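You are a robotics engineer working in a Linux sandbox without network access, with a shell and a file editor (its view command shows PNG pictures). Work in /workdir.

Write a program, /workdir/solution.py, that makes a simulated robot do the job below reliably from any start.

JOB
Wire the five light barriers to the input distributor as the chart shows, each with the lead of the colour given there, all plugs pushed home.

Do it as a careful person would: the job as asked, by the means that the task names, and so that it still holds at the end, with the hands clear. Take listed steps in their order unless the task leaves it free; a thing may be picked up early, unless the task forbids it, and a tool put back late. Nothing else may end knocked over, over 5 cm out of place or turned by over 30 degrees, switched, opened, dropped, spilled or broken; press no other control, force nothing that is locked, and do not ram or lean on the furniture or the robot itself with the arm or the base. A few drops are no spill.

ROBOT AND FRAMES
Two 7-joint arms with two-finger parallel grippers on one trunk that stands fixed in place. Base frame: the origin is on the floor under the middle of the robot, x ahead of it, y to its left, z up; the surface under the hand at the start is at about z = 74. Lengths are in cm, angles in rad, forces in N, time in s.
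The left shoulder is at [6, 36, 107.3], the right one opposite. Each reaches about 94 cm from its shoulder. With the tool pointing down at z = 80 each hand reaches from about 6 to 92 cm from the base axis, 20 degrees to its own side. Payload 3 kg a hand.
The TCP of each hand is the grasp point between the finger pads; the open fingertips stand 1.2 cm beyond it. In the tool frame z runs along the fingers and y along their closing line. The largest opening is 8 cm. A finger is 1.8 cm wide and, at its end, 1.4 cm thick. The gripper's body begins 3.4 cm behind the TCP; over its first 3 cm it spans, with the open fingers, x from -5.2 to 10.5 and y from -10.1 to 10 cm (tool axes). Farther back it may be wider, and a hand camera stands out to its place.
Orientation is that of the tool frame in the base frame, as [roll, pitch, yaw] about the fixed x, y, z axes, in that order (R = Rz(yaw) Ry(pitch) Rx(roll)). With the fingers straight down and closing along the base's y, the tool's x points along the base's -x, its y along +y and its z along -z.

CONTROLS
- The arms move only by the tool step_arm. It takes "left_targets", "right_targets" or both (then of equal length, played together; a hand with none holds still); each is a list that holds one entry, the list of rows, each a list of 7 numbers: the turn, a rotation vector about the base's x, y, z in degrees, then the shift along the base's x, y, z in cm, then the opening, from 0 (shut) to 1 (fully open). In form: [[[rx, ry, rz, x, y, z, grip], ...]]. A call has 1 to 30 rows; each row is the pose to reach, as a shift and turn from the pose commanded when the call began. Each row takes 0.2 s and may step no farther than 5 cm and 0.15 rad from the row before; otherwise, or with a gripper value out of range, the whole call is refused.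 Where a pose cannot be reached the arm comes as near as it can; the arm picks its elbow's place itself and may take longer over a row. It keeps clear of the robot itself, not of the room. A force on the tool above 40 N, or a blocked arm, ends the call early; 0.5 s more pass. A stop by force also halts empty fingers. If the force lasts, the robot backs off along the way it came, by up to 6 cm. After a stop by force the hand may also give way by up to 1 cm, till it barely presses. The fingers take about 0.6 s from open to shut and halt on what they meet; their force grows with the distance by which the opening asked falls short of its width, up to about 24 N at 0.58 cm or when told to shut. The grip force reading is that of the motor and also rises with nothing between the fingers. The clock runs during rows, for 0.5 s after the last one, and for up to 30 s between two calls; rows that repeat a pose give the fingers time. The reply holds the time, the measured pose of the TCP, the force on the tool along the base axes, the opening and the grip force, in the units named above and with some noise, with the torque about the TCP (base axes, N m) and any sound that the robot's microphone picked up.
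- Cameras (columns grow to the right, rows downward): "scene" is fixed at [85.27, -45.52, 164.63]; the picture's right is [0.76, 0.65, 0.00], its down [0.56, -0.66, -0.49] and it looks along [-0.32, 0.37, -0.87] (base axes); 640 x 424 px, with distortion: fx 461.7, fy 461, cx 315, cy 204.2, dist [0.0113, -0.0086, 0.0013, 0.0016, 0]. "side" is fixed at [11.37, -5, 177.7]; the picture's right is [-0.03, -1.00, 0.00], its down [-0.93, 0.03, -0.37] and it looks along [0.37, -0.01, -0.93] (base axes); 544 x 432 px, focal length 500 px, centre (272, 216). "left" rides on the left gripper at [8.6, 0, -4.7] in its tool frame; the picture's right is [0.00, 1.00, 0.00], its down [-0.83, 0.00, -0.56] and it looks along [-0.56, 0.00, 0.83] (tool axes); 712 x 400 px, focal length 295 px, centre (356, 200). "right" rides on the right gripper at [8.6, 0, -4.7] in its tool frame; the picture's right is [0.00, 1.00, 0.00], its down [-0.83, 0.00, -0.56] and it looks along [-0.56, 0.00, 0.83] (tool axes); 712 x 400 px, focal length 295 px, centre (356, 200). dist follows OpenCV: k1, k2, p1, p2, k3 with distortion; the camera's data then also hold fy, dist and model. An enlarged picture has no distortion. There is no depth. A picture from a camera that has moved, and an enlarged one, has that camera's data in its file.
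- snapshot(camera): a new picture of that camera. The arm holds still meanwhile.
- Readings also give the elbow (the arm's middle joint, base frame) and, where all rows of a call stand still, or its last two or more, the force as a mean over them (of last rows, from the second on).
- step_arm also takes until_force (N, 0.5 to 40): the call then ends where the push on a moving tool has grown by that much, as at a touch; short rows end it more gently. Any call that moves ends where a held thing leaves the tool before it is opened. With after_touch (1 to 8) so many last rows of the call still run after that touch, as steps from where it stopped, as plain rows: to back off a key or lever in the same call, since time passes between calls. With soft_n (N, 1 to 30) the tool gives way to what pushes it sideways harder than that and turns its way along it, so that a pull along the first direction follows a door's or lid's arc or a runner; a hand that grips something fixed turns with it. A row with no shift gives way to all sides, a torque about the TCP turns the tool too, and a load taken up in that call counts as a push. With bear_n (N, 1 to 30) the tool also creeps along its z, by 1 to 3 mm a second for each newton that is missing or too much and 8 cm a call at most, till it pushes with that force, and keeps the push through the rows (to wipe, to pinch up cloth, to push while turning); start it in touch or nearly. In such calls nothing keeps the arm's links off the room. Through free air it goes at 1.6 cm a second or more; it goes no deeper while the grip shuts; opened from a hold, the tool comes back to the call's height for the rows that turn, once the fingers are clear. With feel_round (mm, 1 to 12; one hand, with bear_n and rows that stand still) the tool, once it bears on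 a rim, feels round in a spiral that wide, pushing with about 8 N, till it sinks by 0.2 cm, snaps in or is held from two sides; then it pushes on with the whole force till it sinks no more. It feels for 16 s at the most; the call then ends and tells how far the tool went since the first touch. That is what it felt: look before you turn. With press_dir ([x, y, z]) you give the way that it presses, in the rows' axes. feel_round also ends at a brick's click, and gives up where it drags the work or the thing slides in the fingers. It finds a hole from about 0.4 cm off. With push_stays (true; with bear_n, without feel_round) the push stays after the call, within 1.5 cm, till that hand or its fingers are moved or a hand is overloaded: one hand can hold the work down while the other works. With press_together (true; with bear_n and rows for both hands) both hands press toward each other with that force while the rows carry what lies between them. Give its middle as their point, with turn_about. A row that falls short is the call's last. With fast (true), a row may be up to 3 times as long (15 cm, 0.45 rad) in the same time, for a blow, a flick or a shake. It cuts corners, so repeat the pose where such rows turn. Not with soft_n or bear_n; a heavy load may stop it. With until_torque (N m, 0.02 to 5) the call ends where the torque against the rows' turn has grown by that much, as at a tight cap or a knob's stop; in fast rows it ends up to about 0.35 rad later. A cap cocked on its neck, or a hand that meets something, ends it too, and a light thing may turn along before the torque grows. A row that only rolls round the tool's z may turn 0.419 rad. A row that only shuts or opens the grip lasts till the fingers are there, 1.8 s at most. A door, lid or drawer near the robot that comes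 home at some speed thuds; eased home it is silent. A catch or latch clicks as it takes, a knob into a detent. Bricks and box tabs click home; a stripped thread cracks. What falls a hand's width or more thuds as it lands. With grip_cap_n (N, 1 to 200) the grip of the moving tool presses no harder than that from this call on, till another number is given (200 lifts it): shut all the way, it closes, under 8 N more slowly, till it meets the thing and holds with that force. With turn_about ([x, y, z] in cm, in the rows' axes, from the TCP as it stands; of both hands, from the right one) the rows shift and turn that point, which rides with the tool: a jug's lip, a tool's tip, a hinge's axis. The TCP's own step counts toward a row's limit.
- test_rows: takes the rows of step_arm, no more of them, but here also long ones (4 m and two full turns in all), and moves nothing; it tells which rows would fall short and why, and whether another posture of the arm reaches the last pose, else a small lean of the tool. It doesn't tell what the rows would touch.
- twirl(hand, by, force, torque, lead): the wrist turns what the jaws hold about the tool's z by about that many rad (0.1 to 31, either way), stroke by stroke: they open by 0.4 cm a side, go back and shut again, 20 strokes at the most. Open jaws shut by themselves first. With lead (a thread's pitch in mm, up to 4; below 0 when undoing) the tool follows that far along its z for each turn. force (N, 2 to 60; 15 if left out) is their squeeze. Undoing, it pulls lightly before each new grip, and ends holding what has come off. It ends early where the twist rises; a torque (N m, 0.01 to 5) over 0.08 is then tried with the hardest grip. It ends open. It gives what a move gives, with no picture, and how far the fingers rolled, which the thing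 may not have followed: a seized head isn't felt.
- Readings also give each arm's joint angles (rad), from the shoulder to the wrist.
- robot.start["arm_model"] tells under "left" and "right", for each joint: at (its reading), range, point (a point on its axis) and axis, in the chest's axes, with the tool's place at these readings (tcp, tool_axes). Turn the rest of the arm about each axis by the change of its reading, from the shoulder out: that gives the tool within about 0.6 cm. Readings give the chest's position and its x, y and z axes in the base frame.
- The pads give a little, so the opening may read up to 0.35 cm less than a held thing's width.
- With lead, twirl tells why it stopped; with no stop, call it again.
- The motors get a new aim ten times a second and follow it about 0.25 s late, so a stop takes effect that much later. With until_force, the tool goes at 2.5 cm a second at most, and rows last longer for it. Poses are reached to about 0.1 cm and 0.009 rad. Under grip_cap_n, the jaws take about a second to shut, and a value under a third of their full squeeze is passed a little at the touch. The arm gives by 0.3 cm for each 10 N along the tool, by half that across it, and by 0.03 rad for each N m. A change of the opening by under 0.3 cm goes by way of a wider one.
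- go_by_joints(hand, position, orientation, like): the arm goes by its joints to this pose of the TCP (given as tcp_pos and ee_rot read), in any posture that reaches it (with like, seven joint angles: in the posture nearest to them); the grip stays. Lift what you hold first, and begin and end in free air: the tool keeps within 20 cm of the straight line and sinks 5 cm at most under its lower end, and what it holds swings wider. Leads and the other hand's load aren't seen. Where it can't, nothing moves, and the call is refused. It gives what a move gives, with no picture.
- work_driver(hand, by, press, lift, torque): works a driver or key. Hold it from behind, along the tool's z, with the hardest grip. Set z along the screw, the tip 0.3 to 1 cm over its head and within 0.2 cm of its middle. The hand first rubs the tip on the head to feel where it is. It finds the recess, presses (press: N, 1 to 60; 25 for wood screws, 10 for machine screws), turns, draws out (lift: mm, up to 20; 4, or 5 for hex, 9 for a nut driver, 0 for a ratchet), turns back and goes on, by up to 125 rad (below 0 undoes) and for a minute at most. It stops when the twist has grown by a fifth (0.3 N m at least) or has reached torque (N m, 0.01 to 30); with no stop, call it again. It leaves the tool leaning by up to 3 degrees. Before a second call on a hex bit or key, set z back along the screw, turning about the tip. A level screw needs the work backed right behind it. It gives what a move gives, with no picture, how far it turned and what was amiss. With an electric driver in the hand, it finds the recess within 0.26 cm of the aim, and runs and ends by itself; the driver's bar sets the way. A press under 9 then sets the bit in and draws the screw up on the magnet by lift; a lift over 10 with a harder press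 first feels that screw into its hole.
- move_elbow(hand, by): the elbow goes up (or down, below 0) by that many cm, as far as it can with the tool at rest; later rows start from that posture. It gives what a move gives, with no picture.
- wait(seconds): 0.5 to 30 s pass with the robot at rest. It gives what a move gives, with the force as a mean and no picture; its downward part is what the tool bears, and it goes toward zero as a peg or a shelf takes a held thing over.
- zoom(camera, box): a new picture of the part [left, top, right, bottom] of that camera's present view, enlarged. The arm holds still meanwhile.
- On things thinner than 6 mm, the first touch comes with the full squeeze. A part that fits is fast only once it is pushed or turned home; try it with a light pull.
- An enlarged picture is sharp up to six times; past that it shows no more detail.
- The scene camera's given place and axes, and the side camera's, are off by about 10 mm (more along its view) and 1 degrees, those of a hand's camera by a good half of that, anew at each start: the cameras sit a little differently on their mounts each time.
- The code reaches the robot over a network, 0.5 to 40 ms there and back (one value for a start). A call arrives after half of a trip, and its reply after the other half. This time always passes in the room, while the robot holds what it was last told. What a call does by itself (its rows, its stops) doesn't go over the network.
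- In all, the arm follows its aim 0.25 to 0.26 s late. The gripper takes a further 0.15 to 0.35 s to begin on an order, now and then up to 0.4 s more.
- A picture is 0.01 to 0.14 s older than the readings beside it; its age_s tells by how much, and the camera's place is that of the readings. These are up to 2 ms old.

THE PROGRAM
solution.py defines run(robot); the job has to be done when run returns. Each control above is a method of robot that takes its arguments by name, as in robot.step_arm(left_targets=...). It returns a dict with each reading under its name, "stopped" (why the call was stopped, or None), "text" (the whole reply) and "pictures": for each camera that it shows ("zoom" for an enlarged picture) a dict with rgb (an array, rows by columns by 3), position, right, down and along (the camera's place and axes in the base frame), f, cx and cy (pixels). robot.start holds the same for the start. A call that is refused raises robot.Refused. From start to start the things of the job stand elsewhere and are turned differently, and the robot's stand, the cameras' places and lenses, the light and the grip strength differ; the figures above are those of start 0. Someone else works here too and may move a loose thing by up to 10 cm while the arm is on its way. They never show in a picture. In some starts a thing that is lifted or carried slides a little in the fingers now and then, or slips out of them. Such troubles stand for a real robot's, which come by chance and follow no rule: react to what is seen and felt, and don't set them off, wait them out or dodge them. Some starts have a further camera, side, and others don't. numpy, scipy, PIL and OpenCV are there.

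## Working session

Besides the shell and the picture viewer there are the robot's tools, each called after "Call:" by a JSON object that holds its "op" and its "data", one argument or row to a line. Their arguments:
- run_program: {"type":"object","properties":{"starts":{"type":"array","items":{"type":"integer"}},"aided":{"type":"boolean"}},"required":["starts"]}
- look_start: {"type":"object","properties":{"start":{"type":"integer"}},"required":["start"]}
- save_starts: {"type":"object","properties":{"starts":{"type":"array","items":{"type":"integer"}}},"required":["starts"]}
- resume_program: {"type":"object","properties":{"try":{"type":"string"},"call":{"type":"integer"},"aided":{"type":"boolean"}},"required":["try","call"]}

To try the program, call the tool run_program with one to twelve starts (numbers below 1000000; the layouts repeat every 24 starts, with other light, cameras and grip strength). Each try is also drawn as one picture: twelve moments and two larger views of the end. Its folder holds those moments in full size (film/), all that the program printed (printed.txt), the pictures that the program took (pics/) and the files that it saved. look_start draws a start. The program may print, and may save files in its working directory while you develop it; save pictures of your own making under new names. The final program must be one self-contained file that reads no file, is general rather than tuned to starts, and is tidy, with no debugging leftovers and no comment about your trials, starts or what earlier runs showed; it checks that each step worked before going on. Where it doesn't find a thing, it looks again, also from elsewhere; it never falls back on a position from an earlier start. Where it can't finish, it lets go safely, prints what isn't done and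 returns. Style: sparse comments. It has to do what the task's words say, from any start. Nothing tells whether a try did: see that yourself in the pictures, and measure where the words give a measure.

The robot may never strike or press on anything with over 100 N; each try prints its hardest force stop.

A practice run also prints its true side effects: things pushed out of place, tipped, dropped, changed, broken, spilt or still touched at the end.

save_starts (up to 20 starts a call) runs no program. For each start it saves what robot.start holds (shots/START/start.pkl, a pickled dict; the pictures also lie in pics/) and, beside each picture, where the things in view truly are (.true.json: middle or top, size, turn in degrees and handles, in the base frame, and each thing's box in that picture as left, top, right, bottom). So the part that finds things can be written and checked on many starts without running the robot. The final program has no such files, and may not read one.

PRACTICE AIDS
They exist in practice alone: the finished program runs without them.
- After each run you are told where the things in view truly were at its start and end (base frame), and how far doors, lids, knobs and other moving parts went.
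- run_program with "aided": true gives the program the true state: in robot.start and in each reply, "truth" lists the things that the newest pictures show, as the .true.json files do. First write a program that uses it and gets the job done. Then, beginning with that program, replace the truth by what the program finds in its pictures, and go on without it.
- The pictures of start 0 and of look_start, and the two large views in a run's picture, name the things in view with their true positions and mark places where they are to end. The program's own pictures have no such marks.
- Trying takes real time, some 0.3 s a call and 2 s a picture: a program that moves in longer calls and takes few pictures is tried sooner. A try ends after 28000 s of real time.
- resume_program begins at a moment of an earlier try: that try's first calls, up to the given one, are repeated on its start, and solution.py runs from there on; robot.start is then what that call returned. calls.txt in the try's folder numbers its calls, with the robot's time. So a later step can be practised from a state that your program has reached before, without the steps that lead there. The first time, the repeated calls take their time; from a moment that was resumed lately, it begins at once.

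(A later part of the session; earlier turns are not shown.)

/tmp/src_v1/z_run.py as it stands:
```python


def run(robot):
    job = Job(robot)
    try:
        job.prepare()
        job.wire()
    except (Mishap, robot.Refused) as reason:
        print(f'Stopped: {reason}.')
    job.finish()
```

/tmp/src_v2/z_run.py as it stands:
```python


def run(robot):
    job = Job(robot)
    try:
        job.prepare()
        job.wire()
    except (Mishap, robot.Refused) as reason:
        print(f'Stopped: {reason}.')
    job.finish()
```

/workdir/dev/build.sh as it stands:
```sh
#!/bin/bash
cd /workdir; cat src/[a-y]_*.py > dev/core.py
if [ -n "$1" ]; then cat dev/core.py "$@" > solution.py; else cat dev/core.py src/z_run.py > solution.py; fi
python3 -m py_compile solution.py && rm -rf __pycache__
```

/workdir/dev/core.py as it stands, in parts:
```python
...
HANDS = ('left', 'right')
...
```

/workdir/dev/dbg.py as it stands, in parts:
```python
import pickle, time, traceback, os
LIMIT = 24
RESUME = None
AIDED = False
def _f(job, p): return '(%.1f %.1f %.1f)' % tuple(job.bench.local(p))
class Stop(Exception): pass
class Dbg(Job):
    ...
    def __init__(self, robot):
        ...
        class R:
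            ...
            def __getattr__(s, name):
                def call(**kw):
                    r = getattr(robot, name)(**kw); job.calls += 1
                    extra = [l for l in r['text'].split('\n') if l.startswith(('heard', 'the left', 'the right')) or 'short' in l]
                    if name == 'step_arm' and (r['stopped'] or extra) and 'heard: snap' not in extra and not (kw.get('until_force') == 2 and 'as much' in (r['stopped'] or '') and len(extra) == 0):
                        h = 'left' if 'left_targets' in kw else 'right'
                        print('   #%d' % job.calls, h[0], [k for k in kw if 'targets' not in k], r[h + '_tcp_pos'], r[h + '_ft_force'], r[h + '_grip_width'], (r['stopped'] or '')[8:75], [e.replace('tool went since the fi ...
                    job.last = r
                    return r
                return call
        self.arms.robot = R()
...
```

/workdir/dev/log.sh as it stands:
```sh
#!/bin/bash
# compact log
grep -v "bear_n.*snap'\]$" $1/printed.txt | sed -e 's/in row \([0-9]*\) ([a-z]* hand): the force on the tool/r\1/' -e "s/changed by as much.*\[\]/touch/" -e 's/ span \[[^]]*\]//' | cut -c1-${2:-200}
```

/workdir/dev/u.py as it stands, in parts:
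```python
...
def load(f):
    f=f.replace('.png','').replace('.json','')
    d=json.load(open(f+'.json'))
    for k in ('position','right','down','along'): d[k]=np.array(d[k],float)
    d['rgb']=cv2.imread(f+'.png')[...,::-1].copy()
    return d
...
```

```bash
cd /workdir; dev/log.sh runs/014_start29 200 | cut -c1-200
```

```text
SURVEY #30 t=22 bla(-20,-19,-96|0.68) bla(-14,34,83|0.64) blu(-26,-31,-91|0.82) blu(-24,23,89|0.78) gre(-9,-22,-86|0.74) gre(-6,31,82|0.67) red(-5,-27,-119|0.73) red(-12,24,96|0.71) yel(-10,17,81|0.82
   close #33 (-5.6 31.0 0.7) from (-5.5 31.3 20.5)
STEP 3.3 green/left/tow  (-5.6 31.1 0.7) s3.5 k0 p12 r0 d0.68 c0.6 tow (-21.4 19.5 20.0)>(-27.0 38.0 20.0) rest (-14.0 -5.2 0.7)
SURVEY #53 t=67 bla(-14,34,83|0.66) bla(-20,-19,-96|0.62) blu(-26,-31,-92|0.83) blu(-24,23,88|0.79) gre(-11,-9,-47|0.71) gre(-19,38,90|0.70) red(-5,-26,-64|0.72) red(-11,24,97|0.69) yel(-10,17,79|0.80
   close #56 (-11.4 24.3 0.7) from (-11.4 24.5 20.4)
STEP 3.1 red/left/tow  (-11.4 24.3 0.7) s3.5 k0 p0 r0 d0.68 c0.1 tow (-17.3 9.5 28.0)>(-27.0 38.0 28.0) rest (-14.1 0.2 0.7)
   lower #63 left -0.17
SURVEY #78 t=114 bla(-14,34,83|0.66) bla(-20,-19,-96|0.65) blu(-26,-31,-92|0.83) blu(-24,23,81|0.79) gre(-19,38,89|0.71) gre(-11,-2,10|0.65) red(-22,32,59|0.76) red(-11,-3,-42|0.74) yel(-12,-29,-80|0.
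   close #81 (-12.1 -28.5 0.7) from (-12.4 -28.1 20.4)
   close #84 (-9.0 23.8 0.7) from (-8.9 24.0 20.5)
STEP 3.1 yellow/left/lay  (-9.0 23.8 0.7) s3.5 k-40 p-12 r0 d0.68 c2.2
   #100 l ['until_force'] [57.1, 20.16, 75.5] [0.4, 0.3, 0.2] 1.35 r11 touch
SURVEY #106 t=164 bla(-14,34,83|0.67) bla(-20,-19,-95|0.64) blu(-26,-31,-91|0.83) blu(-24,23,81|0.80) gre(-10,-1,13|0.74) gre(-19,38,90|0.71) red(-11,-3,-23|0.80) red(-22,32,59|0.77) yel(-18,20,90|0.8
   close #109 (-22.2 32.3 0.7) from (-22.3 32.4 20.4)
STEP 9.1 red/left/tow  (-22.2 32.3 0.7) s3.5 k0 p0 r0 d0.68 c0.1 tow (-20.8 28.1 36.0)>(-24.0 38.0 36.0) rest (-13.3 5.4 0.7)
   lower #115 left -0.17
SURVEY #129 t=207 bla(-14,34,83|0.65) bla(-20,-19,-96|0.63) blu(-26,-31,-92|0.83) blu(-24,23,81|0.81) gre(-19,38,89|0.73) gre(-11,5,30|0.61) red(-13,3,-14|0.77) red(-24,35,56|0.74) yel(-12,-29,-89|0.7
   close #132 (-12.4 -29.4 0.7) from (-12.8 -28.7 20.3)
STEP 13.0 yellow/right/seat X2 (-12.3 -29.4 0.7) s3.7 k0 p0 r0 d0.96 c1.3
   truth before err 0.24 0.00 0.06 tilt 90 w 1.35
   push #151 True off [-0.13 -0.1   0.09] w 1.35 pitch 0.0
SURVEY #156 t=253 bla(-14,34,83|0.66) bla(-20,-19,-88|0.65) blu(-26,-31,-91|0.83) blu(-24,23,81|0.81) gre(-19,38,89|0.73) gre(-11,5,31|0.60) red(-13,3,-16|0.79) red(-24,35,53|0.75) yel(-18,25,97|0.81)
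   close #159 (-17.7 24.9 0.7) from (-17.8 25.1 20.5)
STEP 13.2 yellow/left/seat B1 (-17.7 24.9 0.7) s3.7 k0 p0 r0 d0.96 c1.4
   truth before err 0.08 0.05 -0.04 tilt 90 w 1.34
   push #178 True off [-0.06  0.09  0.01] w 1.34 pitch 0.0
SURVEY #183 t=302 bla(-20,-19,-88|0.68) bla(-14,34,82|0.66) blu(-26,-31,-92|0.81) blu(-24,23,81|0.79) gre(-19,38,88|0.72) gre(-11,5,31|0.67) red(-13,3,-14|0.79) red(-24,35,53|0.76) 
   close #186 (-26.1 -30.6 0.7) from (-26.3 -29.9 20.3)
STEP 17.6 blue/right/seat X1 (-26.0 -30.6 0.7) s3.7 k0 p0 r0 d0.96 c1.4
   truth before err 0.27 -0.00 -0.06 tilt 89 w 1.32
   push #203 True off [-0.15 -0.12  0.11] w 1.31 pitch 0.0
SURVEY #208 t=358 bla(-14,34,83|0.66) bla(-20,-19,-89|0.66) blu(-25,21,77|0.80) gre(-19,38,89|0.72) gre(-10,4,31|0.62) red(-13,3,-13|0.79) red(-24,35,52|0.77) 
   close #211 (-24.8 21.5 0.7) from (-25.0 21.7 20.5)
STEP 14.9 blue/left/seat B3 (-24.8 21.5 0.7) s3.7 k0 p0 r0 d0.68 c0.0
   #218 l ['until_force'] [50.28, 21.69, 75.58] [-0.1, 1.0, 1.9] 2.37 r5 touch
   lower #219 left 0.18
   truth before err -0.09 0.05 -0.02 tilt 89 w 1.34
   push #230 True off [0.08 0.05 0.03] w 1.34 pitch 0.0
SURVEY #235 t=410 bla(-14,34,83|0.68) bla(-20,-19,-89|0.62) gre(-19,38,86|0.73) gre(-10,4,32|0.58) red(-13,3,-16|0.78) red(-24,35,53|0.77) 
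   close #238 (-19.0 38.3 0.7) from (-19.1 35.3 20.4)
STEP 17.0 green/left/seat B2 (-19.0 38.3 0.7) s3.4 k0 p0 r0 d0.68 c0.2
   truth before err 0.13 0.04 -0.01 tilt 90 w 1.39
   push #257 True off [-0.14  0.04 -0.04] w 1.39 pitch 0.0
SURVEY #262 t=463 bla(-14,34,83|0.65) bla(-20,-19,-88|0.62) gre(-10,4,34|0.59) red(-13,3,-16|0.78) red(-24,35,52|0.78) 
   close #265 (-12.9 2.8 0.7) from (-13.2 3.3 20.3)
STEP 16.1 red/right/seat X5 (-13.4 3.4 0.7) s3.7 k0 p0 r0 d0.96 c1.4
   truth before err 0.31 0.04 0.68 tilt 99 w 1.36
   #281 r ['bear_n', 'feel_round', 'press_dir'] [71.0, -20.99, 78.99] [-7.7, 0.8, -2.4] 1.36  ['the right : [0.0, 0.61, 0.05]']
   push #281 False off [-1.49  0.71 -0.  ] w 1.36 pitch 0.0
   truth before err 0.26 -0.06 0.64 tilt 100 w 1.36
   #289 r ['bear_n', 'feel_round', 'press_dir'] [71.0, -21.32, 79.44] [-6.4, 0.7, -1.5] 1.36  ['the right : [0.0, 0.36, 0.49]']
   push #289 False off [-1.49  0.38  0.45] w 1.36 pitch 0.0
   truth before err 0.23 0.05 0.87 tilt 106 w 1.36
   #295 r ['bear_n', 'feel_round', 'press_dir'] [71.03, -21.5, 79.44] [-8.5, 1.9, -0.9] 1.36  ['the right : [0.0, 0.17, 0.59]']
   push #295 False off [-1.35  0.2   0.45] w 1.36 pitch -6.9
   truth before err 0.06 -0.03 0.98 tilt 113 w 1.36
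   #303 r ['bear_n', 'feel_round', 'press_dir'] [71.1, -21.75, 79.31] [-8.2, 1.9, 0.6] 1.36  ['the right : [0.01, -0.14, 0.57]']
   push #303 False off [-1.18 -0.05  0.34] w 1.36 pitch -13.9
Trying again: the red plug did not snap into X5.
GAPS #316 B1 -0.01 B2 -0.07 B3 -0.09 X2 0.03 X1 0.01 | least q 0.64
SURVEY #319 t=623 bla(-14,34,84|0.66) bla(-20,-19,-88|0.64) gre(-10,4,30|0.65) red(-13,2,-8|0.82) red(-24,24,98|0.75) 
   close #322 (-24.5 23.6 0.7) from (-24.5 23.8 20.5)
STEP 15.6 red/left/seat B4 (-24.5 23.6 0.7) s3.7 k0 p0 r0 d0.68 c0.2
   #323 l [] [50.6, 23.81, 86.17] [-0.5, -1.0, -0.4] 2.35  ['left hand out of reach, approached as far as the arm can: row 15 (row 15: joint 1, 7 at its end (1 is at the s']
   #324 l [] [50.5, 23.91, 85.69] [-0.5, 0.1, 0.2] 2.35  ['left hand out of reach, approached as far as the arm can: row 1 (row 1: joint 1, 7 at its end (1 is at the sho']
   #325 l [] [50.52, 23.9, 85.32] [-0.7, -0.2, 1.0] 2.35  ['left hand out of reach, approached as far as the arm can: row 1 (row 1: joint 1, 7 at its end (1 is at the sho']
   #326 l [] [50.52, 24.05, 84.84] [-0.5, 0.0, -0.2] 2.35  ['left hand out of reach, approached as far as the arm can: row 1 (row 1: joint 1, 7 at its end (1 is at the sho']
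   #327 l [] [50.54, 24.06, 84.68] [-0.5, 0.0, -0.1] 2.35  ['left hand out of reach, approached as far as the arm can: row 1 (row 1: joint 1, 7 at its end (1 is at the sho']
Trying again: the left hand fell short.
GAPS #331 B1 0.01 B2 -0.07 B3 -0.07 X2 0.05 X1 0.03 | least q 0.63
SURVEY #334 t=647 bla(-14,34,84|0.66) bla(-20,-19,-87|0.60) gre(-10,4,30|0.65) red(-13,2,-9|0.81) red(-24,24,99|0.75) 
   close #337 (-13.1 2.4 0.7) from (-13.4 2.9 20.3)
   close #340 (-22.6 15.6 0.2) from (-22.7 15.9 20.5)
STEP 16.0 red/left/cable  (-23.0 16.8 0.2) s0.0 k0 p0 r0 d1.03 c0.0 tow (-15.4 14.8 4.0)>(-16.5 22.0 4.0) rest (-14.4 8.4 0.7)
   #347 l ['until_force'] [53.24, 13.96, 75.22] [-0.4, 0.1, 0.6] 1.76 r11 touch
   #352 l ['until_force'] [58.99, 19.83, 78.18] [0.1, 0.3, 0.7] 0.26 in row 4 (left hand): the arm was blocked; the commanded pose is no ['the left forearm leant on something, up to 20 N']
Trying again: stopped in row 4 (left hand): the arm was blocked; the commanded pose is now the measured one.
   #353 l ['until_force'] [58.78, 19.65, 79.16] [-1.0, 0.6, -0.6] 0.26 in row 1 (left hand): the arm was blocked; the commanded pose is no ['the left forearm leant on something, up to 30 N']
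   #354 l ['until_force'] [58.76, 19.55, 76.16] [0.4, 0.0, 0.5] 0.26  ['the left forearm leant on something, up to 24 N']
   #355 l [] [58.78, 19.54, 76.06] [-0.7, -0.7, 0.1] 2.59  ['the left forearm leant on something, up to 16 N']
   #356 l [] [58.72, 19.44, 76.37] [-0.6, -0.2, 0.0] 2.59 in row 2 (left hand): the arm was blocked; the commanded pose is no ['the left forearm leant on something, up to 22 N']
GAPS #359 B1 0.03 B2 -0.03 B3 -0.03 X2 0.05 X1 -0.01 | least q 0.63
SURVEY #362 t=704 bla(-14,34,83|0.68) bla(-20,-19,-88|0.67) gre(-10,4,27|0.74) red(-12,2,16|0.76) red(-18,29,90|0.74) 
   close #365 (-10.2 4.4 0.7) from (-13.6 5.0 20.3)
STEP 7.9 green/right/lay  (-10.2 4.6 0.7) s1.9 k20 p-12 r-6 d0.96 c7.8
   #372 r ['until_force'] [65.99, 5.62, 75.68] [0.0, 0.2, 0.0] 3.16 r10 touch
SURVEY #387 t=756 bla(-14,34,84|0.68) bla(-20,-19,-91|0.57) gre(-18,-23,-69|0.79) red(-18,25,77|0.74) red(-16,-1,22|0.72) 
   close #390 (-18.4 25.5 0.7) from (-18.5 25.6 20.4)
STEP 12.9 red/left/seat B4 (-18.5 25.4 0.7) s3.7 k0 p0 r0 d0.68 c0.0
   truth before err 0.17 0.01 0.06 tilt 91 w 1.38
   push #408 True off [-0.08  0.08 -0.06] w 1.38 pitch 0.0
SURVEY #413 t=807 bla(-14,34,83|0.67) bla(-20,-19,-89|0.58) gre(-18,-23,-69|0.80) red(-16,1,15|0.69) 
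   close #416 (-16.0 0.7 0.7) from (-16.2 1.3 20.3)
STEP 15.1 red/right/seat X5 (-16.1 0.9 0.7) s3.0 k0 p0 r0 d0.68 c0.5
   lower #423 left -0.14
   truth before err 0.00 0.02 0.09 tilt 87 w 1.36
   #433 r ['bear_n', 'feel_round', 'press_dir'] [73.17, -21.8, 78.78] [-0.2, 0.4, -0.2] 1.36 in row 4 (right hand): it sank and bears again, or is held from two ['the right : [1.11, -0.18, 0.22]']
   push #433 False off [-0.02 -0.1   0.13] w 1.36 pitch 0.0
   #434 r ['until_force'] [73.06, -21.77, 78.76] [-4.2, -0.4, 2.0] 1.36 r2 touch
Trying again: stopped r2 changed by as much as was asked; the commanded pose now lies on the row's line, as far along as the tool got.
   #435 r ['until_force'] [73.06, -21.77, 78.76] [0.1, 0.3, -0.6] 1.36 r1 touch
   #436 r ['until_force'] [73.07, -21.77, 78.76] [-0.8, -0.5, -0.4] 1.36 r2 touch
GAPS #441 B1 0.01 B2 -0.07 B3 -0.05 B4 -0.05 X2 0.01 X1 -0.01 X5 0.23 | least q 0.62
PRESS_IN X5 0.23000000000000087
GAPS #454 B1 0.01 B2 -0.05 B3 -0.05 B4 -0.01 X2 0.05 X1 0.03 X5 -0.01 | least q 0.63
SURVEY #457 t=888 bla(-14,34,83|0.65) bla(-20,-19,-89|0.55) gre(-17,-25,-61|0.77) 
   close #460 (-16.7 -24.7 0.7) from (-16.9 -24.1 20.5)
STEP 12.7 green/right/seat X4 (-16.6 -24.7 0.7) s3.7 k0 p0 r0 d0.68 c0.0
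   truth before err 0.08 0.00 -0.01 tilt 90 w 1.37
   push #478 True off [-0.02 -0.07  0.12] w 1.37 pitch 0.0
SURVEY #483 t=934 bla(-20,-19,-92|0.67) bla(-14,34,83|0.66) 
   close #486 (-20.0 -18.6 0.7) from (-20.3 -18.2 20.5)
STEP 12.8 black/right/seat X3 (-19.9 -18.6 0.7) s3.7 k0 p0 r0 d0.68 c0.1
   truth before err 0.18 -0.01 0.08 tilt 90 w 1.34
   push #504 True off [-0.04 -0.08  0.05] w 1.34 pitch 0.0
SURVEY #509 t=982 bla(-15,29,77|0.68) 
   #510 l [] [61.11, 25.85, 96.95] [0.4, 0.8, 0.4] 7.99 in row 6 (left hand): the arm was blocked (forearm on something out ['the left forearm leant on something, up to 43 N']
   #511 l [] [61.33, 25.97, 96.63] [0.3, 1.2, -0.3] 7.99 in row 2 (left hand): the arm was blocked; the commanded pose is no ['the left forearm leant on something, up to 31 N']
Trying again: stopped in row 2 (left hand): the arm was blocked; the commanded pose is now the measured one.
SURVEY #516 t=991 bla(-15,29,77|0.67) 
   #517 l [] [63.05, 26.76, 93.76] [-0.5, 1.2, 0.3] 7.99 in row 7 (left hand): the arm was blocked; the commanded pose is no ['the left forearm leant on something, up to 39 N']
   #518 l [] [64.07, 27.39, 92.07] [0.3, 1.5, 0.5] 7.99 in row 3 (left hand): the arm was blocked (forearm on something out ['the left forearm leant on something, up to 29 N']
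Trying again: stopped in row 3 (left hand): the arm was blocked (forearm on something outside); the commanded pose is now the measured one.
SURVEY #523 t=1002 bla(-15,29,77|0.63) 
   #524 l [] [65.24, 28.46, 89.68] [0.2, -0.7, 0.3] 7.99 in row 8 (left hand): the arm was blocked; the commanded pose is no ['the left forearm leant on something, up to 24 N']
   #525 l [] [66.75, 29.15, 86.87] [0.3, -0.5, 0.9] 7.99  ['the left forearm leant on something, up to 6 N']
   close #526 (-15.0 28.8 0.7) from (-15.0 29.1 20.4)
STEP 12.7 black/left/seat B5 (-14.9 28.8 0.7) s3.7 k0 p0 r0 d0.68 c0.0
   #527 l [] [66.53, 28.89, 86.87] [0.2, -0.4, -0.4] 2.34 in row 2 (left hand): the arm was blocked; the commanded pose is no ['the left forearm leant on something, up to 18 N']
   #528 l [] [66.09, 28.5, 86.62] [0.4, -0.6, -0.1] 2.34 in row 2 (left hand): the arm was blocked; the commanded pose is no ['the left forearm leant on something, up to 24 N']
Trying again: stopped in row 2 (left hand): the arm was blocked; the commanded pose is now the measured one.
   #529 l [] [66.01, 28.62, 87.76] [-0.4, -0.1, -0.1] 2.34  ['the left forearm leant on something, up to 17 N']
GAPS #532 B1 0.03 B2 -0.05 B3 -0.01 B4 -0.01 X2 0.03 X4 -0.01 X1 -0.01 X5 -0.03 X3 0.01 | least q 0.51
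SURVEY #535 t=1020 bla(-15,29,78|0.66) 
   #536 l [] [64.37, 27.64, 90.65] [0.5, 0.7, -0.1] 7.97 in row 8 (left hand): the arm was blocked; the commanded pose is no ['the left forearm leant on something, up to 32 N']
   #537 l [] [64.79, 27.72, 90.13] [-0.5, 0.7, 0.3] 7.97 in row 2 (left hand): the arm was blocked; the commanded pose is no ['the left forearm leant on something, up to 49 N']
Trying again: stopped in row 2 (left hand): the arm was blocked; the commanded pose is now the measured one.
SURVEY #542 t=1030 bla(-15,29,77|0.68) 
   close #545 (-15.0 28.8 0.7) from (-15.1 29.1 20.6)
STEP 12.7 black/left/seat B5 (-14.9 28.8 0.7) s3.7 k0 p0 r0 d0.68 c0.0
   #546 l [] [66.27, 29.06, 86.97] [-0.5, -0.1, 0.6] 2.37 in row 3 (left hand): the arm was blocked; the commanded pose is no ['the left forearm leant on something, up to 12 N']
   #547 l [] [66.09, 28.89, 86.88] [-0.3, 0.5, -0.3] 2.36 in row 2 (left hand): the arm was blocked; the commanded pose is no ['the left forearm leant on something, up to 15 N']
Trying again: stopped in row 2 (left hand): the arm was blocked; the commanded pose is now the measured one.
   #548 l [] [66.21, 28.82, 87.99] [0.3, 0.1, 0.4] 2.36  ['the left forearm leant on something, up to 8 N']
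GAPS #551 B1 0.03 B2 -0.03 B3 0.01 B4 0.01 X2 0.07 X4 0.05 X1 0.01 X5 0.01 X3 0.05 | least q 0.51
SURVEY #554 t=1046 bla(-15,29,77|0.66) 
   #555 l [] [64.95, 28.26, 89.83] [-0.8, 1.2, -0.3] 8.02 in row 8 (left hand): the arm was blocked; the commanded pose is no ['the left forearm leant on something, up to 48 N']
   #556 l [] [66.67, 28.89, 86.71] [-0.4, -0.9, -0.2] 8.02  ['the left forearm leant on something, up to 8 N']
   close #557 (-15.0 28.8 0.7) from (-15.1 28.8 20.3)
STEP 11.1 black/left/lay  (-14.9 28.8 0.7) s3.5 k0 p0 r0 d0.68 c0.1
   #558 l [] [66.6, 28.85, 86.65] [-0.1, -0.5, -0.5] 2.36 in row 2 (left hand): the arm was blocked (forearm on something out ['the left forearm leant on something, up to 14 N']
   #559 l [] [66.41, 28.66, 86.56] [0.9, -0.8, -0.4] 2.36 in row 2 (left hand): the arm was blocked; the commanded pose is no ['the left forearm leant on something, up to 17 N']
Trying again: stopped in row 2 (left hand): the arm was blocked; the commanded pose is now the measured one.
   #560 l [] [66.51, 28.69, 87.98] [0.2, 0.5, -0.2] 2.36  ['the left forearm leant on something, up to 10 N']
GAPS #563 B1 0.05 B2 -0.01 B3 -0.01 B4 -0.01 X2 0.05 X4 -0.01 X1 -0.03 X5 -0.05 X3 -0.01 | least q 0.50
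SURVEY #566 t=1064 bla(-15,29,77|0.68) 
   #567 l [] [64.81, 28.13, 91.02] [-0.9, 0.2, 0.1] 7.99 in row 7 (left hand): the arm was blocked; the commanded pose is no ['the left forearm leant on something, up to 38 N']
   #568 l [] [66.08, 28.77, 88.34] [-0.6, -0.1, 0.2] 7.99 in row 2 (left hand): the arm was blocked; the commanded pose is no ['the left forearm leant on something, up to 15 N']
Trying again: stopped in row 2 (left hand): the arm was blocked; the commanded pose is now the measured one.
   #569 l [] [66.07, 28.76, 88.32] [-0.4, 0.5, 0.5] 7.99  ['the left forearm leant on something, up to 6 N']
   #570 r [] [51.13, -33.01, 105.82] [-0.2, -0.1, 0.1] 7.97  ['the left forearm leant on something, up to 6 N']
   #571 l [] [55.32, 22.46, 107.97] [0.5, -0.3, -0.7] 7.99  ['the left forearm leant on something, up to 6 N']
SURVEY #573 t=1075 bla(-15,29,78|0.64) 
   close #576 (-14.9 28.8 0.7) from (-15.0 29.2 20.3)
STEP 11.1 black/left/lay  (-14.9 28.8 0.7) s3.5 k0 p0 r0 d0.68 c0.1
   #577 l [] [66.49, 29.17, 86.71] [-0.3, -0.1, 0.9] 2.47 in row 2 (left hand): the arm was blocked; the commanded pose is no ['the left forearm leant on something, up to 20 N']
   #578 l [] [66.25, 28.89, 86.61] [0.2, 0.1, 0.4] 2.4 in row 2 (left hand): the arm was blocked; the commanded pose is no ['the left forearm leant on something, up to 28 N']
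Trying again: stopped in row 2 (left hand): the arm was blocked; the commanded pose is now the measured one.
   #579 l [] [66.38, 28.9, 87.79] [-0.1, -0.8, 0.4] 2.4  ['the left forearm leant on something, up to 9 N']
GAPS #582 B1 0.03 B2 -0.03 B3 -0.01 B4 0.01 X2 0.05 X4 0.01 X1 0.01 X5 -0.01 X3 0.03 | least q 0.52
SURVEY #585 t=1091 bla(-15,29,77|0.65) 
   close #588 (-17.5 10.9 0.2) from (-17.6 11.1 20.4)
STEP 16.0 black/left/cable  (-17.6 11.0 0.2) s0.0 k0 p0 r0 d1.03 c0.0 tow (-19.6 18.4 4.0)>(-22.5 12.0 4.0) rest (-17.0 24.2 0.7)
   #589 l [] [58.01, 15.13, 85.91] [0.7, 0.3, -0.5] 1.75  ['left hand out of reach, approached as far as the arm can: row 13 (row 13: joint 1, 7 at its end (1 is at the s']
   #590 l [] [58.05, 15.19, 85.45] [-0.1, 0.4, -0.6] 1.75  ['left hand out of reach, approached as far as the arm can: row 1 (row 1: joint 1, 7 at its end (1 is at the sho']
   #591 l [] [58.03, 15.16, 85.14] [0.0, -0.7, -0.1] 1.75  ['left hand out of reach, approached as far as the arm can: row 1 (row 1: joint 1, 7 at its end (1 is at the sho']
   #592 l [] [57.99, 15.15, 84.99] [-0.5, 0.3, -0.5] 1.75  ['left hand out of reach, approached as far as the arm can: row 1 (row 1: joint 1, 7 at its end (1 is at the sho']
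   #593 l [] [58.02, 15.13, 84.83] [-0.2, -0.2, -0.4] 1.75  ['left hand out of reach, approached as far as the arm can: row 1 (row 1: joint 1, 7 at its end (1 is at the sho']
Trying again: the left hand fell short.
GAPS #597 B1 0.01 B2 -0.05 B3 -0.05 B4 -0.03 X2 0.05 X4 -0.01 X1 -0.01 X5 -0.03 X3 0.01 | least q 0.52
SURVEY #600 t=1112 bla(-15,29,77|0.66) 
   #601 l [] [64.72, 28.12, 90.85] [0.5, -0.1, 0.4] 7.99 in row 8 (left hand): the arm was blocked; the commanded pose is no ['the left forearm leant on something, up to 35 N']
   #602 l [] [66.59, 28.72, 87.57] [0.9, 0.2, -0.1] 7.99 in row 2 (left hand): the arm was blocked; the commanded pose is no ['the left forearm leant on something, up to 21 N']
Trying again: stopped in row 2 (left hand): the arm was blocked; the commanded pose is now the measured one.
   #603 l [] [66.63, 28.77, 87.92] [-0.6, -0.1, -0.3] 7.99  ['the left forearm leant on something, up to 23 N']
   #604 r [] [51.23, -32.33, 106.24] [-0.1, -0.1, 0.7] 7.97  ['the left forearm leant on something, up to 14 N']
   #605 l [] [66.56, 28.71, 88.2] [-0.2, 0.4, -0.7] 7.99 in row 2 (left hand): the arm was blocked; the commanded pose is no ['the left forearm leant on something, up to 65 N']
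SURVEY #607 t=1121 bla(-15,29,78|0.71) 
   #608 l [] [66.78, 28.75, 87.32] [0.8, 0.3, 0.1] 7.99 in row 2 (left hand): the arm was blocked (forearm on something out ['the left forearm leant on something, up to 34 N']
   close #610 (-14.9 28.8 0.7) from (-15.0 29.2 20.4)
STEP 11.1 black/left/lay  (-14.9 28.8 0.7) s3.5 k0 p0 r0 d0.68 c0.1
SURVEY #629 t=1157 bla(-17,30,89|0.65) 
   close #632 (-16.6 29.8 0.7) from (-16.6 30.1 20.5)
STEP 12.9 black/left/seat B5 (-16.5 29.9 0.7) s3.7 k0 p0 r0 d0.68 c0.0
   truth before err 0.11 0.03 0.05 tilt 90 w 1.37
   push #649 True off [-0.1   0.06  0.01] w 1.37 pitch 0.0
GAPS #654 B1 -0.01 B2 -0.07 B3 -0.03 B4 -0.03 B5 -0.03 X2 0.07 X4 0.05 X1 0.05 X5 0.01 X3 0.05 | least q 0.55
   #657 l [] [71.6, 14.47, 96.18] [0.5, 0.2, -0.2] 7.97 in row 2 (left hand): the arm was blocked (forearm on something out ['the left forearm leant on something, up to 87 N']
All ten plugs are home.
```

```bash
cd /workdir; ls shots | head -3; python3 - <<'E'
import pickle,glob,numpy as np
d=pickle.load(open(sorted(glob.glob('shots/*/start.pkl'))[0],'rb'))
print([k for k in d])
import pprint; pprint.pprint(d['arm_model'],width=200)
print(d['left_joint angles'] if 'left_joint angles' in d else None)
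print(d['text'][:1500])
E
```

```text
0
1
10
['stopped', 'text', 'clock', 'left_tcp_pos', 'left_ee_rot', 'left_ft_force', 'left_torque', 'left_grip_width', 'left_grip_force', 'left_joint angles', 'left_elbow', 'right_tcp_pos', 'right_ee_rot', 'right_ft_force', 'right_torque', 'right_grip_width', 'right_grip_force', 'right_joint angles', 'right_elbow', 'chest position', 'chest axes', 'pictures', 'arm_model']
{'left': {'at': [0.31852, 0.32812, 0.04259, 1.74446, -0.01571, 1.06936, 0.36634],
          'axis': [[0.0, 0.0, -1.0], [0.3131, 0.9497, 0.0], [-0.306, 0.1009, -0.9467], [0.3512, 0.9362, -0.0137], [-0.8187, 0.3142, 0.4806], [0.3583, 0.9336, 0.0], [-0.0002, 0.0001, 1.0]],
          'point': [[6.0, 36.0, 0.0], [6.0, 36.0, 0.0], [15.67, 32.81, 29.91], [22.97, 30.03, 27.26], [58.16, 16.67, 16.04], [58.16, 16.67, 16.04], [66.37, 13.52, 5.34]],
          'range': [[-2.86234, 2.86234], [-1.72788, 1.72788], [-2.86234, 2.86234], [0.10472, 3.03687], [-2.86234, 2.86234], [-0.57596, 3.12414], [-3.64774, 2.07694]],
          'slides': [False, False, False, False, False, False, False],
          'tcp': [66.38, 13.52, -4.66],
          'tool_axes': [[-1.0, 0.0, -0.0002], [0.0, 1.0, -0.0001], [0.0002, -0.0001, -1.0]]},
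 'right': {'at': [0.00349, -0.25447, 0.01815, 2.37784, 0.00541, 1.01857, 0.01815],
           'axis': [[0.0, 0.0, 1.0], [-0.0034, 1.0, 0.0], [-0.2518, -0.0009, 0.9678], [-0.021, 0.9998, -0.0046], [0.8511, 0.0155, -0.5248], [-0.0182, 0.9998, 0.0], [-0.0002, 0.0, -1.0]],
           'point': [[6.0, -36.0, 0.0], [6.0, -36.0, 0.0], [-1.96, -36.03, 30.58], [6.03, -35.85, 32.66], [43.04, -35.13, 19.53], [43.04, -35.13, 19.53], [51.83, -34.97, 8.83]],
           'range': [[-2.86234, 2.86234], [-1.72788, 1.72788], [-2.86234, 2.86234], [0.10472, 3.03687], [-2.86234, 2.86234], [-0.57596, 3.12414], [-3.64774, 2.07694]],
           'slides': [False, False, False, False, False, False, False],
           'tcp': [51.83, -34.97, -1.17],
           'tool_axes': [[-1.0, -0.0001, 0.0002], [-0.0001, 1.0, 0.0], [-0.0002, 0.0, -1.0]]}}
[0.318, 0.328, 0.042, 1.744, -0.016, 1.07, 0.367]
clock: 0.0
left_tcp_pos: [66.38, 13.51, 102.66]
left_ee_rot: [3.141, 0.0, -3.141]
left_ft_force: [0.7, -0.4, -0.2]
left_torque: [-0.04, -0.01, 0.0]
left_grip_width: 8.01
left_grip_force: 0.1
left_joint angles: [0.318, 0.328, 0.042, 1.744, -0.016, 1.07, 0.367]
left_elbow: [22.87, 29.95, 134.53]
right_tcp_pos: [51.83, -34.97, 106.13]
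right_ee_rot: [3.142, 0.0, -3.141]
right_ft_force: [-0.3, -0.3, 0.0]
right_torque: [-0.03, 0.0, 0.0]
right_grip_width: 8.03
right_grip_force: 0.1
right_joint angles: [0.003, -0.255, 0.017, 2.377, 0.005, 1.019, 0.017]
right_elbow: [6.11, -35.79, 139.8]
chest position: [0.0, -0.01, 107.3]
chest axes: [[1.0, 0.0, 0.0], [0.0, 1.0, 0.0], [0.0, 0.0, 1.0]]
```

```bash
cd /workdir; python3 - <<'E'
import cv2,numpy as np,glob
fs=['runs/014_start24/film/03_88s.png','runs/014_start24/film/06_226s.png']+sorted(glob.glob('runs/014_start29/film/*'))[-4:-2]
ims=[cv2.imread(f) for f in fs]; print([i.shape for i in ims],fs)
cv2.imwrite('view/m.png',np.vstack([np.hstack(ims[:2]),np.hstack(ims[2:])]))
E
```

```text
[(400, 640, 3), (400, 640, 3), (400, 640, 3), (400, 640, 3)] ['runs/014_start24/film/03_88s.png', 'runs/014_start24/film/06_226s.png', 'runs/014_start29/film/08_756s.png', 'runs/014_start29/film/09_888s.png']
```

View /workdir/view/m.png

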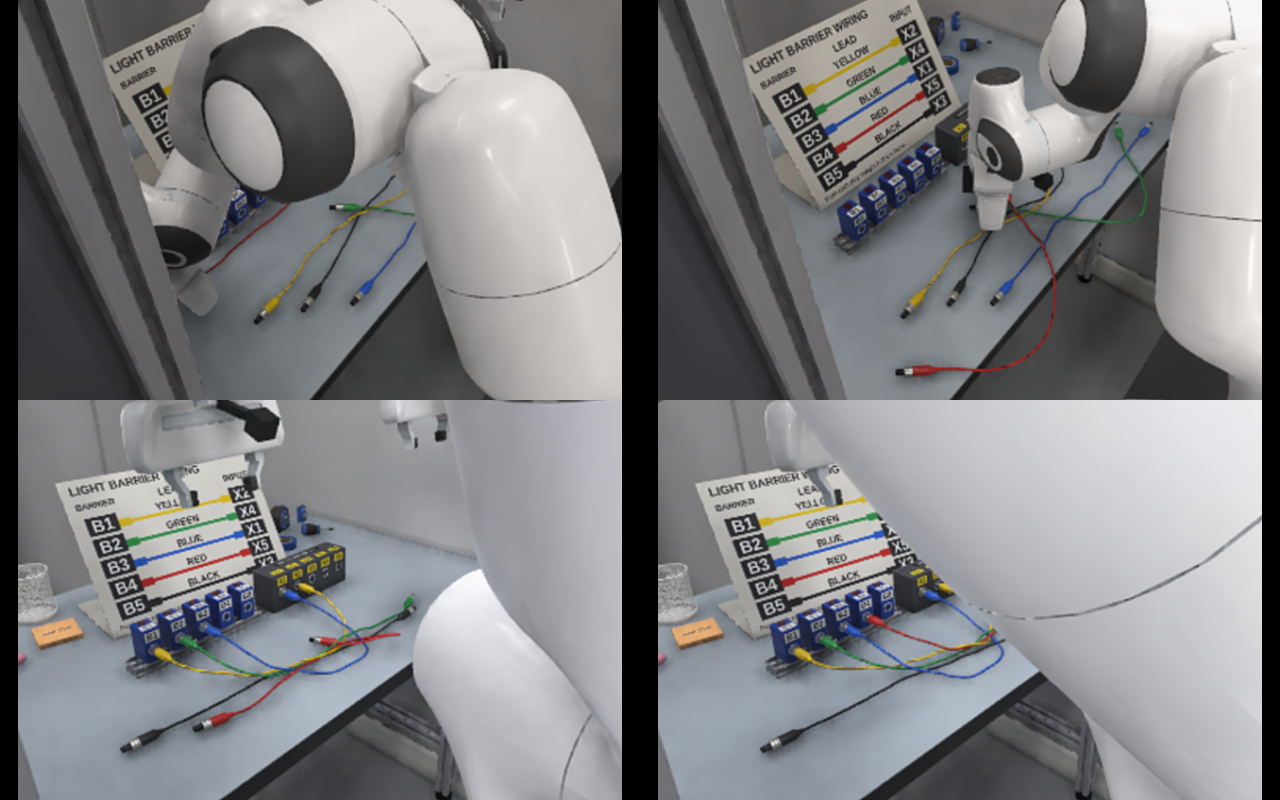

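```bash
cd /workdir; python3 - <<'E'
p='dev/dbg.py'; s=open(p).read()
s=s.replace("                    job.last = r\n","                    job.last = r\n                    if 'left_elbow' in r: TRACK.append((job.calls, name, r['clock'], {h: (r[h + '_joint angles'], r[h + '_elbow'], r[h + '_tcp_pos'], r[h + '_ee_rot']) for h in HANDS}))\n")
s=s.replace("AIDED = False\n","AIDED = False\nTRACK = []\n")
s=s.rstrip()+"\n    pickle.dump(TRACK, open('track.pkl', 'wb'))\n"
s=s.replace("LIMIT = 24","LIMIT = 2")
open(p,'w').write(s)
E
dev/build.sh dev/dbg.py
```

```text
(no output)
```

Call:
{"op": "run_program", "data": {
  "starts": [24]
}}

```text
start 24: the program ran to its end; ended at 127 s after 81 calls; force stops 0; side effects: none; picture: runs/015_start24/film.png
truly, at the start (base frame, cm): yellow lead middle [49.6, -2.3, 74.4]; yellow plug middle [49.5, 24.9, 74.7], turned 3.0 degrees; yellow plug middle [48.2, -29.6, 74.7], turned -178.0 degrees; green lead middle [60.8, -14.4, 74.3]; green plug middle [59.2, 13.2, 74.7], turned -3.0 degrees; green plug middle [63.3, -41.9, 74.7], turned -178.0 degrees; blue lead middle [40.1, -14.9, 74.3]; blue plug middle [39.7, 12.7, 74.7], turned 0.0 degrees; blue plug middle [40.2, -42.6, 74.7], turned -180.0 degrees; red lead middle [62.6, 4.7, 74.3]; red plug middle [62.8, 32.4, 74.7], turned 179.0 degrees; red plug middle [62.5, -22.9, 74.7], turned -3.0 degrees; black lead middle [50.2, -8.5, 74.3]; black plug middle [45.5, 18.7, 74.7], turned 9.0 degrees; black plug middle [53.8, -35.8, 74.7], turned -171.0 degrees; wiring chart middle [86.1, -2.7, 87.3], turned -91.0 degrees
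truly, at the end (base frame, cm): yellow lead middle [49.6, -2.3, 74.4]; yellow plug middle [49.6, 25.0, 74.8], turned 4.0 degrees; yellow plug middle [48.3, -29.7, 74.8], turned -177.0 degrees; green lead middle [37.7, -19.3, 74.1]; green plug middle [53.3, -1.3, 74.8], turned -46.0 degrees; green plug middle [45.3, -37.8, 74.8], turned -128.0 degrees; blue lead middle [40.1, -14.9, 74.3]; blue plug middle [39.8, 12.7, 74.8], turned 0.0 degrees; blue plug middle [40.2, -42.6, 74.7], turned -180.0 degrees; red lead middle [37.0, 9.8, 73.8]; red plug middle [41.8, 31.8, 74.7], turned 139.0 degrees; red plug middle [53.4, -7.5, 74.8], turned 51.0 degrees; black lead middle [50.2, -8.5, 74.3]; black plug middle [45.5, 18.7, 74.7], turned 9.0 degrees; black plug middle [53.8, -35.9, 74.7], turned -171.0 degrees
SURVEY #30 t=21 bla(-11,-30,-81|0.74) bla(-19,22,99|0.69) blu(-25,-37,-89|0.83) blu(-25,17,90|0.78) gre(-6,17,88|0.75) gre(-2,-36,-89|0.73) red(-2,-17,-94|0.81) red(-2,36,90|0.70) yel(-17,-24,-87|0.84) yel(-16,29,93|0.81) 
   close #33 (-1.7 -36.0 0.8) from (-4.1 -36.5 20.1)
STEP 1.1 green/right/tow  (-1.7 -36.2 0.8) s3.5 k0 p0 r0 d0.68 c0.1 tow (-19.2 -12.5 36.0)>(-27.0 -30.0 36.0) rest (-13.0 1.3 0.8)
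   #48 r ['until_force'] [44.1, -36.72, 75.65] [0.4, 0.0, 1.1] 1.33 in row 11 (right hand): the force on the tool changed by as much as []
   lower #49 left 0.15
SURVEY #54 t=69 bla(-11,-30,-81|0.75) bla(-19,23,99|0.69) blu(-25,-37,-89|0.83) blu(-25,17,90|0.78) gre(-21,-32,-39|0.81) gre(-13,3,63|0.81) red(-2,-17,-93|0.79) red(-2,36,90|0.71) yel(-17,-24,-87|0.85) yel(-15,29,94|0.81) 
   #55 l [] [50.35, 20.28, 103.0] [0.3, 0.0, -0.7] 7.99 in row 4 (right hand): the arm was blocked (forearm on something ou ['the right forearm leant on something, up to 126 N']
   close #57 (-2.3 36.1 0.8) from (-3.2 34.8 19.5)
STEP 1.3 red/left/tow  (-2.2 36.2 0.8) s3.5 k0 p12 r0 d0.68 c0.6 tow (-17.8 11.2 36.0)>(-27.0 28.0 36.0) rest (-10.6 -2.1 0.8)
   #58 l [] [67.39, 30.51, 86.8] [0.6, 0.3, 0.3] 2.35 in row 3 (right hand): the arm was blocked; the commanded pose is n ['the right forearm leant on something, up to 41 N']
   #59 l [] [62.78, 31.52, 84.01] [0.3, -0.4, -0.2] 2.35  ['the right forearm leant on something, up to 5 N']
   #61 l [] [62.8, 31.66, 77.41] [-0.5, 0.2, 0.9] 2.35  ['the right forearm leant on something, up to 7 N']
   #66 l [] [47.18, 6.43, 110.04] [0.3, 0.5, -0.4] 1.37  ['the right forearm leant on something, up to 4 N']
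   #67 l [] [37.94, 23.32, 109.99] [0.0, 0.0, 0.3] 1.37  ['the right forearm leant on something, up to 7 N']
   #69 l [] [40.99, 31.38, 77.52] [0.2, -0.2, 0.4] 1.37  ['the right forearm leant on something, up to 5 N']
SURVEY #75 t=112 bla(-11,-30,-80|0.75) bla(-19,22,98|0.69) blu(-25,-37,-89|0.81) blu(-25,17,90|0.78) gre(-13,3,44|0.82) gre(-20,-32,-38|0.79) red(-12,-2,-41|0.80) red(-24,36,49|0.79) yel(-17,-24,-87|0.83) yel(-15,29,94|0.80) 
   close #78 (-16.7 -23.9 0.8) from (-16.7 -24.6 20.1)
Stopped: .
Not done: yellow lead to B1, yellow lead to X2, green lead to B2, green lead to X4, blue lead to B3, blue lead to X1, red lead to B4, red lead to X5, black lead to B5, black lead to X3.
```

```bash
cd /workdir; cat > dev/track.py <<'E'
import pickle,sys,numpy as np
np.set_printoptions(precision=2,suppress=True,linewidth=200)
T=pickle.load(open('/workdir/runs/%s/track.pkl'%sys.argv[1],'rb'))
for h in sys.argv[2].split(','):
    last=None
    for n,name,t,d in T:
        q,e,p,r=d[h]
        if len(sys.argv)>3 and not int(sys.argv[3])<=n<=int(sys.argv[4]): continue
        if last is None or np.abs(np.array(q)-last).max()>0.08:
            print(h[0],n,name[:8],'q',np.array(q),'elbow',np.round(e),'tcp',np.round(p),'yaw %.0f'%((np.degrees(r[2]))%360-180)); last=np.array(q)
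E
python3 dev/track.py 015_start24 right,left
```

```text
r 1 step_arm q [ 0.17 -0.26  0.21  2.57 -0.06  0.61  0.43] elbow [  5. -34. 140.] tcp [ 50. -19. 102.] yaw -0
r 4 step_arm q [ 0.12 -0.04  0.26  2.59 -0.26  0.36  0.61] elbow [ 12. -33. 139.] tcp [ 51. -18.  94.] yaw 0
r 7 step_arm q [ 0.01  0.21  0.25  2.32 -0.03  0.48 -0.21] elbow [ 21. -34. 137.] tcp [ 59. -21.  91.] yaw 28
r 10 step_arm q [-0.07  0.27  0.28  2.23  0.34  0.62 -0.06] elbow [ 22. -35. 136.] tcp [ 60. -22.  90.] yaw -1
r 13 step_arm q [ 0.35  0.26  0.05  2.23 -0.22  0.58  1.06] elbow [ 21. -30. 136.] tcp [ 58. -15.  91.] yaw -28
r 16 step_arm q [ 0.34  0.42  0.09  1.92 -0.31  1.01  0.61] elbow [ 25. -29. 133.] tcp [ 61. -15.  91.] yaw 0
r 19 step_arm q [ 0.25  0.27  0.06  2.36 -0.36  0.27  0.63] elbow [ 22. -32. 135.] tcp [ 59. -18.  88.] yaw 0
r 24 step_arm q [ 0.23 -0.29  0.13  2.24 -0.08  0.9   0.4 ] elbow [  5. -35. 140.] tcp [ 55. -19. 116.] yaw -0
r 28 step_arm q [ 0.21 -0.35  0.01  2.39  0.04  1.27  0.2 ] elbow [  3. -37. 140.] tcp [ 45. -27. 108.] yaw 0
r 31 step_arm q [ 0.02  0.64 -0.11  1.63  0.04  1.19 -0.11] elbow [ 31. -36. 128.] tcp [ 68. -41.  87.] yaw 0
r 34 step_arm q [ 0.27  0.47 -0.34  2.12  0.28  0.59  1.26] elbow [ 27. -33. 132.] tcp [ 63. -41.  84.] yaw -88
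r 37 step_arm q [ 0.22  0.62 -0.28  2.08  0.35  0.5   1.21] elbow [ 31. -33. 128.] tcp [ 63. -41.  77.] yaw -88
r 42 step_arm q [ 0.27  0.47 -0.35  2.12  0.27  0.6   1.26] elbow [ 27. -33. 132.] tcp [ 63. -41.  84.] yaw -88
r 43 step_arm q [ 0.64 -0.35 -0.18  2.36 -0.07  1.13  1.71] elbow [  4. -39. 140.] tcp [ 46. -17. 110.] yaw -70
r 44 step_arm q [ 0.38 -0.79 -0.3   2.67 -0.21  1.25  1.77] elbow [ -9. -44. 135.] tcp [ 38. -35. 110.] yaw -88
r 45 step_arm q [ 0.47  0.04 -0.48  2.79  0.05  0.32  1.52] elbow [ 15. -35. 139.] tcp [ 44. -37.  84.] yaw -90
r 46 step_arm q [ 0.32  0.3  -0.23  2.72  0.47  0.15  1.21] elbow [ 23. -32. 135.] tcp [ 44. -37.  77.] yaw -90
r 48 step_arm q [ 0.23  0.36 -0.13  2.7   0.54  0.09  1.15] elbow [ 25. -32. 134.] tcp [ 44. -37.  76.] yaw -90
r 51 step_arm q [ 0.52 -0.13 -0.56  2.79 -0.16  0.46  1.66] elbow [ 11. -38. 140.] tcp [ 44. -37.  88.] yaw -90
r 52 step_arm q [ 0.88 -0.42 -0.6   2.38 -0.19  1.29  0.41] elbow [  5. -44. 139.] tcp [ 45. -27. 108.] yaw 0
r 55 step_arm q [ 0.65 -0.62 -0.56  2.6  -0.35  1.19  0.33] elbow [ -1. -47. 137.] tcp [ 42. -35. 106.] yaw 0
r 58 step_arm q [ 0.59 -0.7  -0.57  2.65 -0.4   1.16  0.31] elbow [ -4. -48. 136.] tcp [ 41. -37. 106.] yaw 0
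r 73 step_arm q [ 0.77 -0.4  -0.5   2.39 -0.14  1.28  0.37] elbow [  5. -43. 139.] tcp [ 45. -27. 108.] yaw -0
r 76 step_arm q [ 0.73  0.39 -0.6   2.16  0.3   1.   -0.09] elbow [ 23. -27. 134.] tcp [ 55. -28.  87.] yaw 0
r 81 step_arm q [ 0.7  -0.57 -0.53  2.64 -0.33  1.03  0.41] elbow [  1. -47. 138.] tcp [ 43. -31. 104.] yaw -0
l 1 step_arm q [ 0.34 -0.18  0.16  2.48 -0.15  0.63  0.61] elbow [  8.  34. 140.] tcp [ 50.  13. 102.] yaw -0
l 4 step_arm q [ 0.35  0.05  0.21  2.46 -0.36  0.43  0.87] elbow [ 15.  31. 139.] tcp [50.  9. 94.] yaw 0
l 7 step_arm q [ 0.38  0.35  0.16  2.07 -0.28  0.67  1.24] elbow [ 22.  28. 134.] tcp [58.  6. 91.] yaw 28
l 10 step_arm q [ 0.39  0.5   0.2   1.8  -0.38  1.04  0.8 ] elbow [ 26.  26. 131.] tcp [60.  5. 90.] yaw -0
l 13 step_arm q [ 0.06  0.28  0.36  2.24 -0.17  0.5   0.04] elbow [ 22.  32. 136.] tcp [58. 12. 91.] yaw -28
l 16 step_arm q [-0.04  0.39  0.4   2.06  0.21  0.7   0.19] elbow [ 25.  33. 133.] tcp [61. 12. 90.] yaw 0
l 19 step_arm q [ 0.4   0.35  0.07  2.23 -0.4   0.35  0.82] elbow [ 23.  29. 135.] tcp [58.  9. 88.] yaw 0
l 24 step_arm q [ 0.38 -0.17  0.15  2.11 -0.16  0.94  0.61] elbow [  8.  34. 140.] tcp [ 55.   9. 116.] yaw -0
l 28 step_arm q [ 0.37 -0.26  0.05  2.31  0.09  1.25  0.38] elbow [  6.  36. 140.] tcp [ 45.  17. 108.] yaw 0
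l 31 step_arm q [ 0.27 -0.58 -0.04  2.66 -0.03  1.07  0.25] elbow [ -4.  39. 138.] tcp [ 41.  28. 106.] yaw 0
l 52 step_arm q [ 0.35 -0.26  0.06  2.31  0.09  1.26  0.38] elbow [  6.  36. 140.] tcp [ 45.  17. 108.] yaw 0
l 55 step_arm q [ 0.31 -0.07  0.01  2.23  0.07  1.18  0.29] elbow [ 12.  34. 139.] tcp [ 50.  20. 103.] yaw 0
l 56 step_arm q [ 0.14  0.64 -0.07  1.63  0.08  1.19  0.04] elbow [ 31.  33. 128.] tcp [68. 30. 87.] yaw -0
l 58 step_arm q [ 0.14  0.63 -0.08  1.66  0.11  1.17  0.12] elbow [ 31.  33. 128.] tcp [67. 31. 87.] yaw 7
l 59 step_arm q [ 0.27  0.44 -0.22  2.13  0.52  0.63  1.2 ] elbow [ 27.  32. 132.] tcp [63. 32. 84.] yaw 89
l 61 step_arm q [ 0.22  0.59 -0.15  2.09  0.61  0.53  1.11] elbow [ 30.  32. 129.] tcp [63. 32. 77.] yaw 90
l 65 step_arm q [ 0.26  0.44 -0.21  2.13  0.52  0.64  1.2 ] elbow [ 26.  32. 132.] tcp [63. 32. 84.] yaw 89
l 66 step_arm q [ 0.56 -0.14 -0.01  2.17  0.23  1.13  1.49] elbow [  9.  34. 140.] tcp [ 47.   6. 110.] yaw 59
l 67 step_arm q [ 0.43 -0.67 -0.14  2.62  0.13  1.19  1.55] elbow [ -6.  43. 137.] tcp [ 38.  23. 110.] yaw 73
l 68 step_arm q [ 0.5  -0.01 -0.39  2.8   0.43  0.46  0.77] elbow [ 14.  35. 139.] tcp [41. 31. 84.] yaw 60
l 69 step_arm q [ 0.51  0.27 -0.3   2.71  0.88  0.37  0.4 ] elbow [ 21.  30. 136.] tcp [41. 31. 78.] yaw 60
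l 70 step_arm q [ 0.46  0.35 -0.25  2.67  0.99  0.35  0.31] elbow [ 23.  29. 134.] tcp [41. 31. 75.] yaw 60
l 72 step_arm q [ 0.51 -0.15 -0.45  2.81  0.23  0.58  0.92] elbow [ 10.  38. 140.] tcp [41. 31. 88.] yaw 60
l 73 step_arm q [ 0.73 -0.27 -0.29  2.31 -0.    1.26  0.46] elbow [  7.  38. 140.] tcp [ 45.  17. 108.] yaw 0
l 76 step_arm q [ 0.6  -0.62 -0.36  2.66 -0.23  1.08  0.41] elbow [ -2.  45. 138.] tcp [ 41.  28. 106.] yaw -0
l 81 step_arm q [ 0.68 -0.44 -0.29  2.59 -0.15  0.98  0.51] elbow [  2.  42. 139.] tcp [ 43.  21. 104.] yaw 0
```

```bash
cd /workdir; cat > solution.py <<'E'
import numpy as np, math
np.set_printoptions(precision=2,suppress=True,linewidth=200)
def show(t,r,h='right'):
    print(t,r['clock'],np.array(r[h+'_joint angles']),r[h+'_elbow'],r[h+'_tcp_pos'],r[h+'_ee_rot'],r[h+'_grip_width'],r['stopped'],[l for l in r['text'].split('\n') if not l.startswith(('left','right','chest','clock'))])
def tidy(robot,r,h='right'):
    q=r[h+'_joint angles']
    like=[q[0]+q[2],q[1],0,q[3],0,q[5],q[6]+q[4]*math.cos(q[5])]
    r=robot.go_by_joints(hand=h,position=r[h+'_tcp_pos'],orientation=r[h+'_ee_rot'],like=like); show('tidy %s'%np.array(like),r,h); return r
def run(robot):
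    r=robot.start; show('start',r)
    r=tidy(robot,r)
    r=tidy(robot,r)
    g=2.6/8
    r=robot.step_arm(right_targets=[[[0,0,90*k/13,1*k/13,10*k/13,20*k/13,g] for k in range(1,14)]]); show('survey',r)
    r=tidy(robot,r)
    r=robot.step_arm(right_targets=[[[0,0,0,-4*k/4,-10*k/4,-2*k/4,g] for k in range(1,5)]]); show('park',r)
    r=robot.step_arm(right_targets=[[[0,0,-90*k/13,20*k/13,0*k/13,-20*k/13,g] for k in range(1,14)]]); show('hover',r)
    r=robot.move_elbow(hand='right',by=10); show('elbow',r)
    r=tidy(robot,r)
    r=robot.step_arm(right_targets=[[[0,0,90*k/13,0,20*k/13,0,g] for k in range(1,14)]]); show('over',r)
    r=tidy(robot,r)
E
```

```text
(no output)
```

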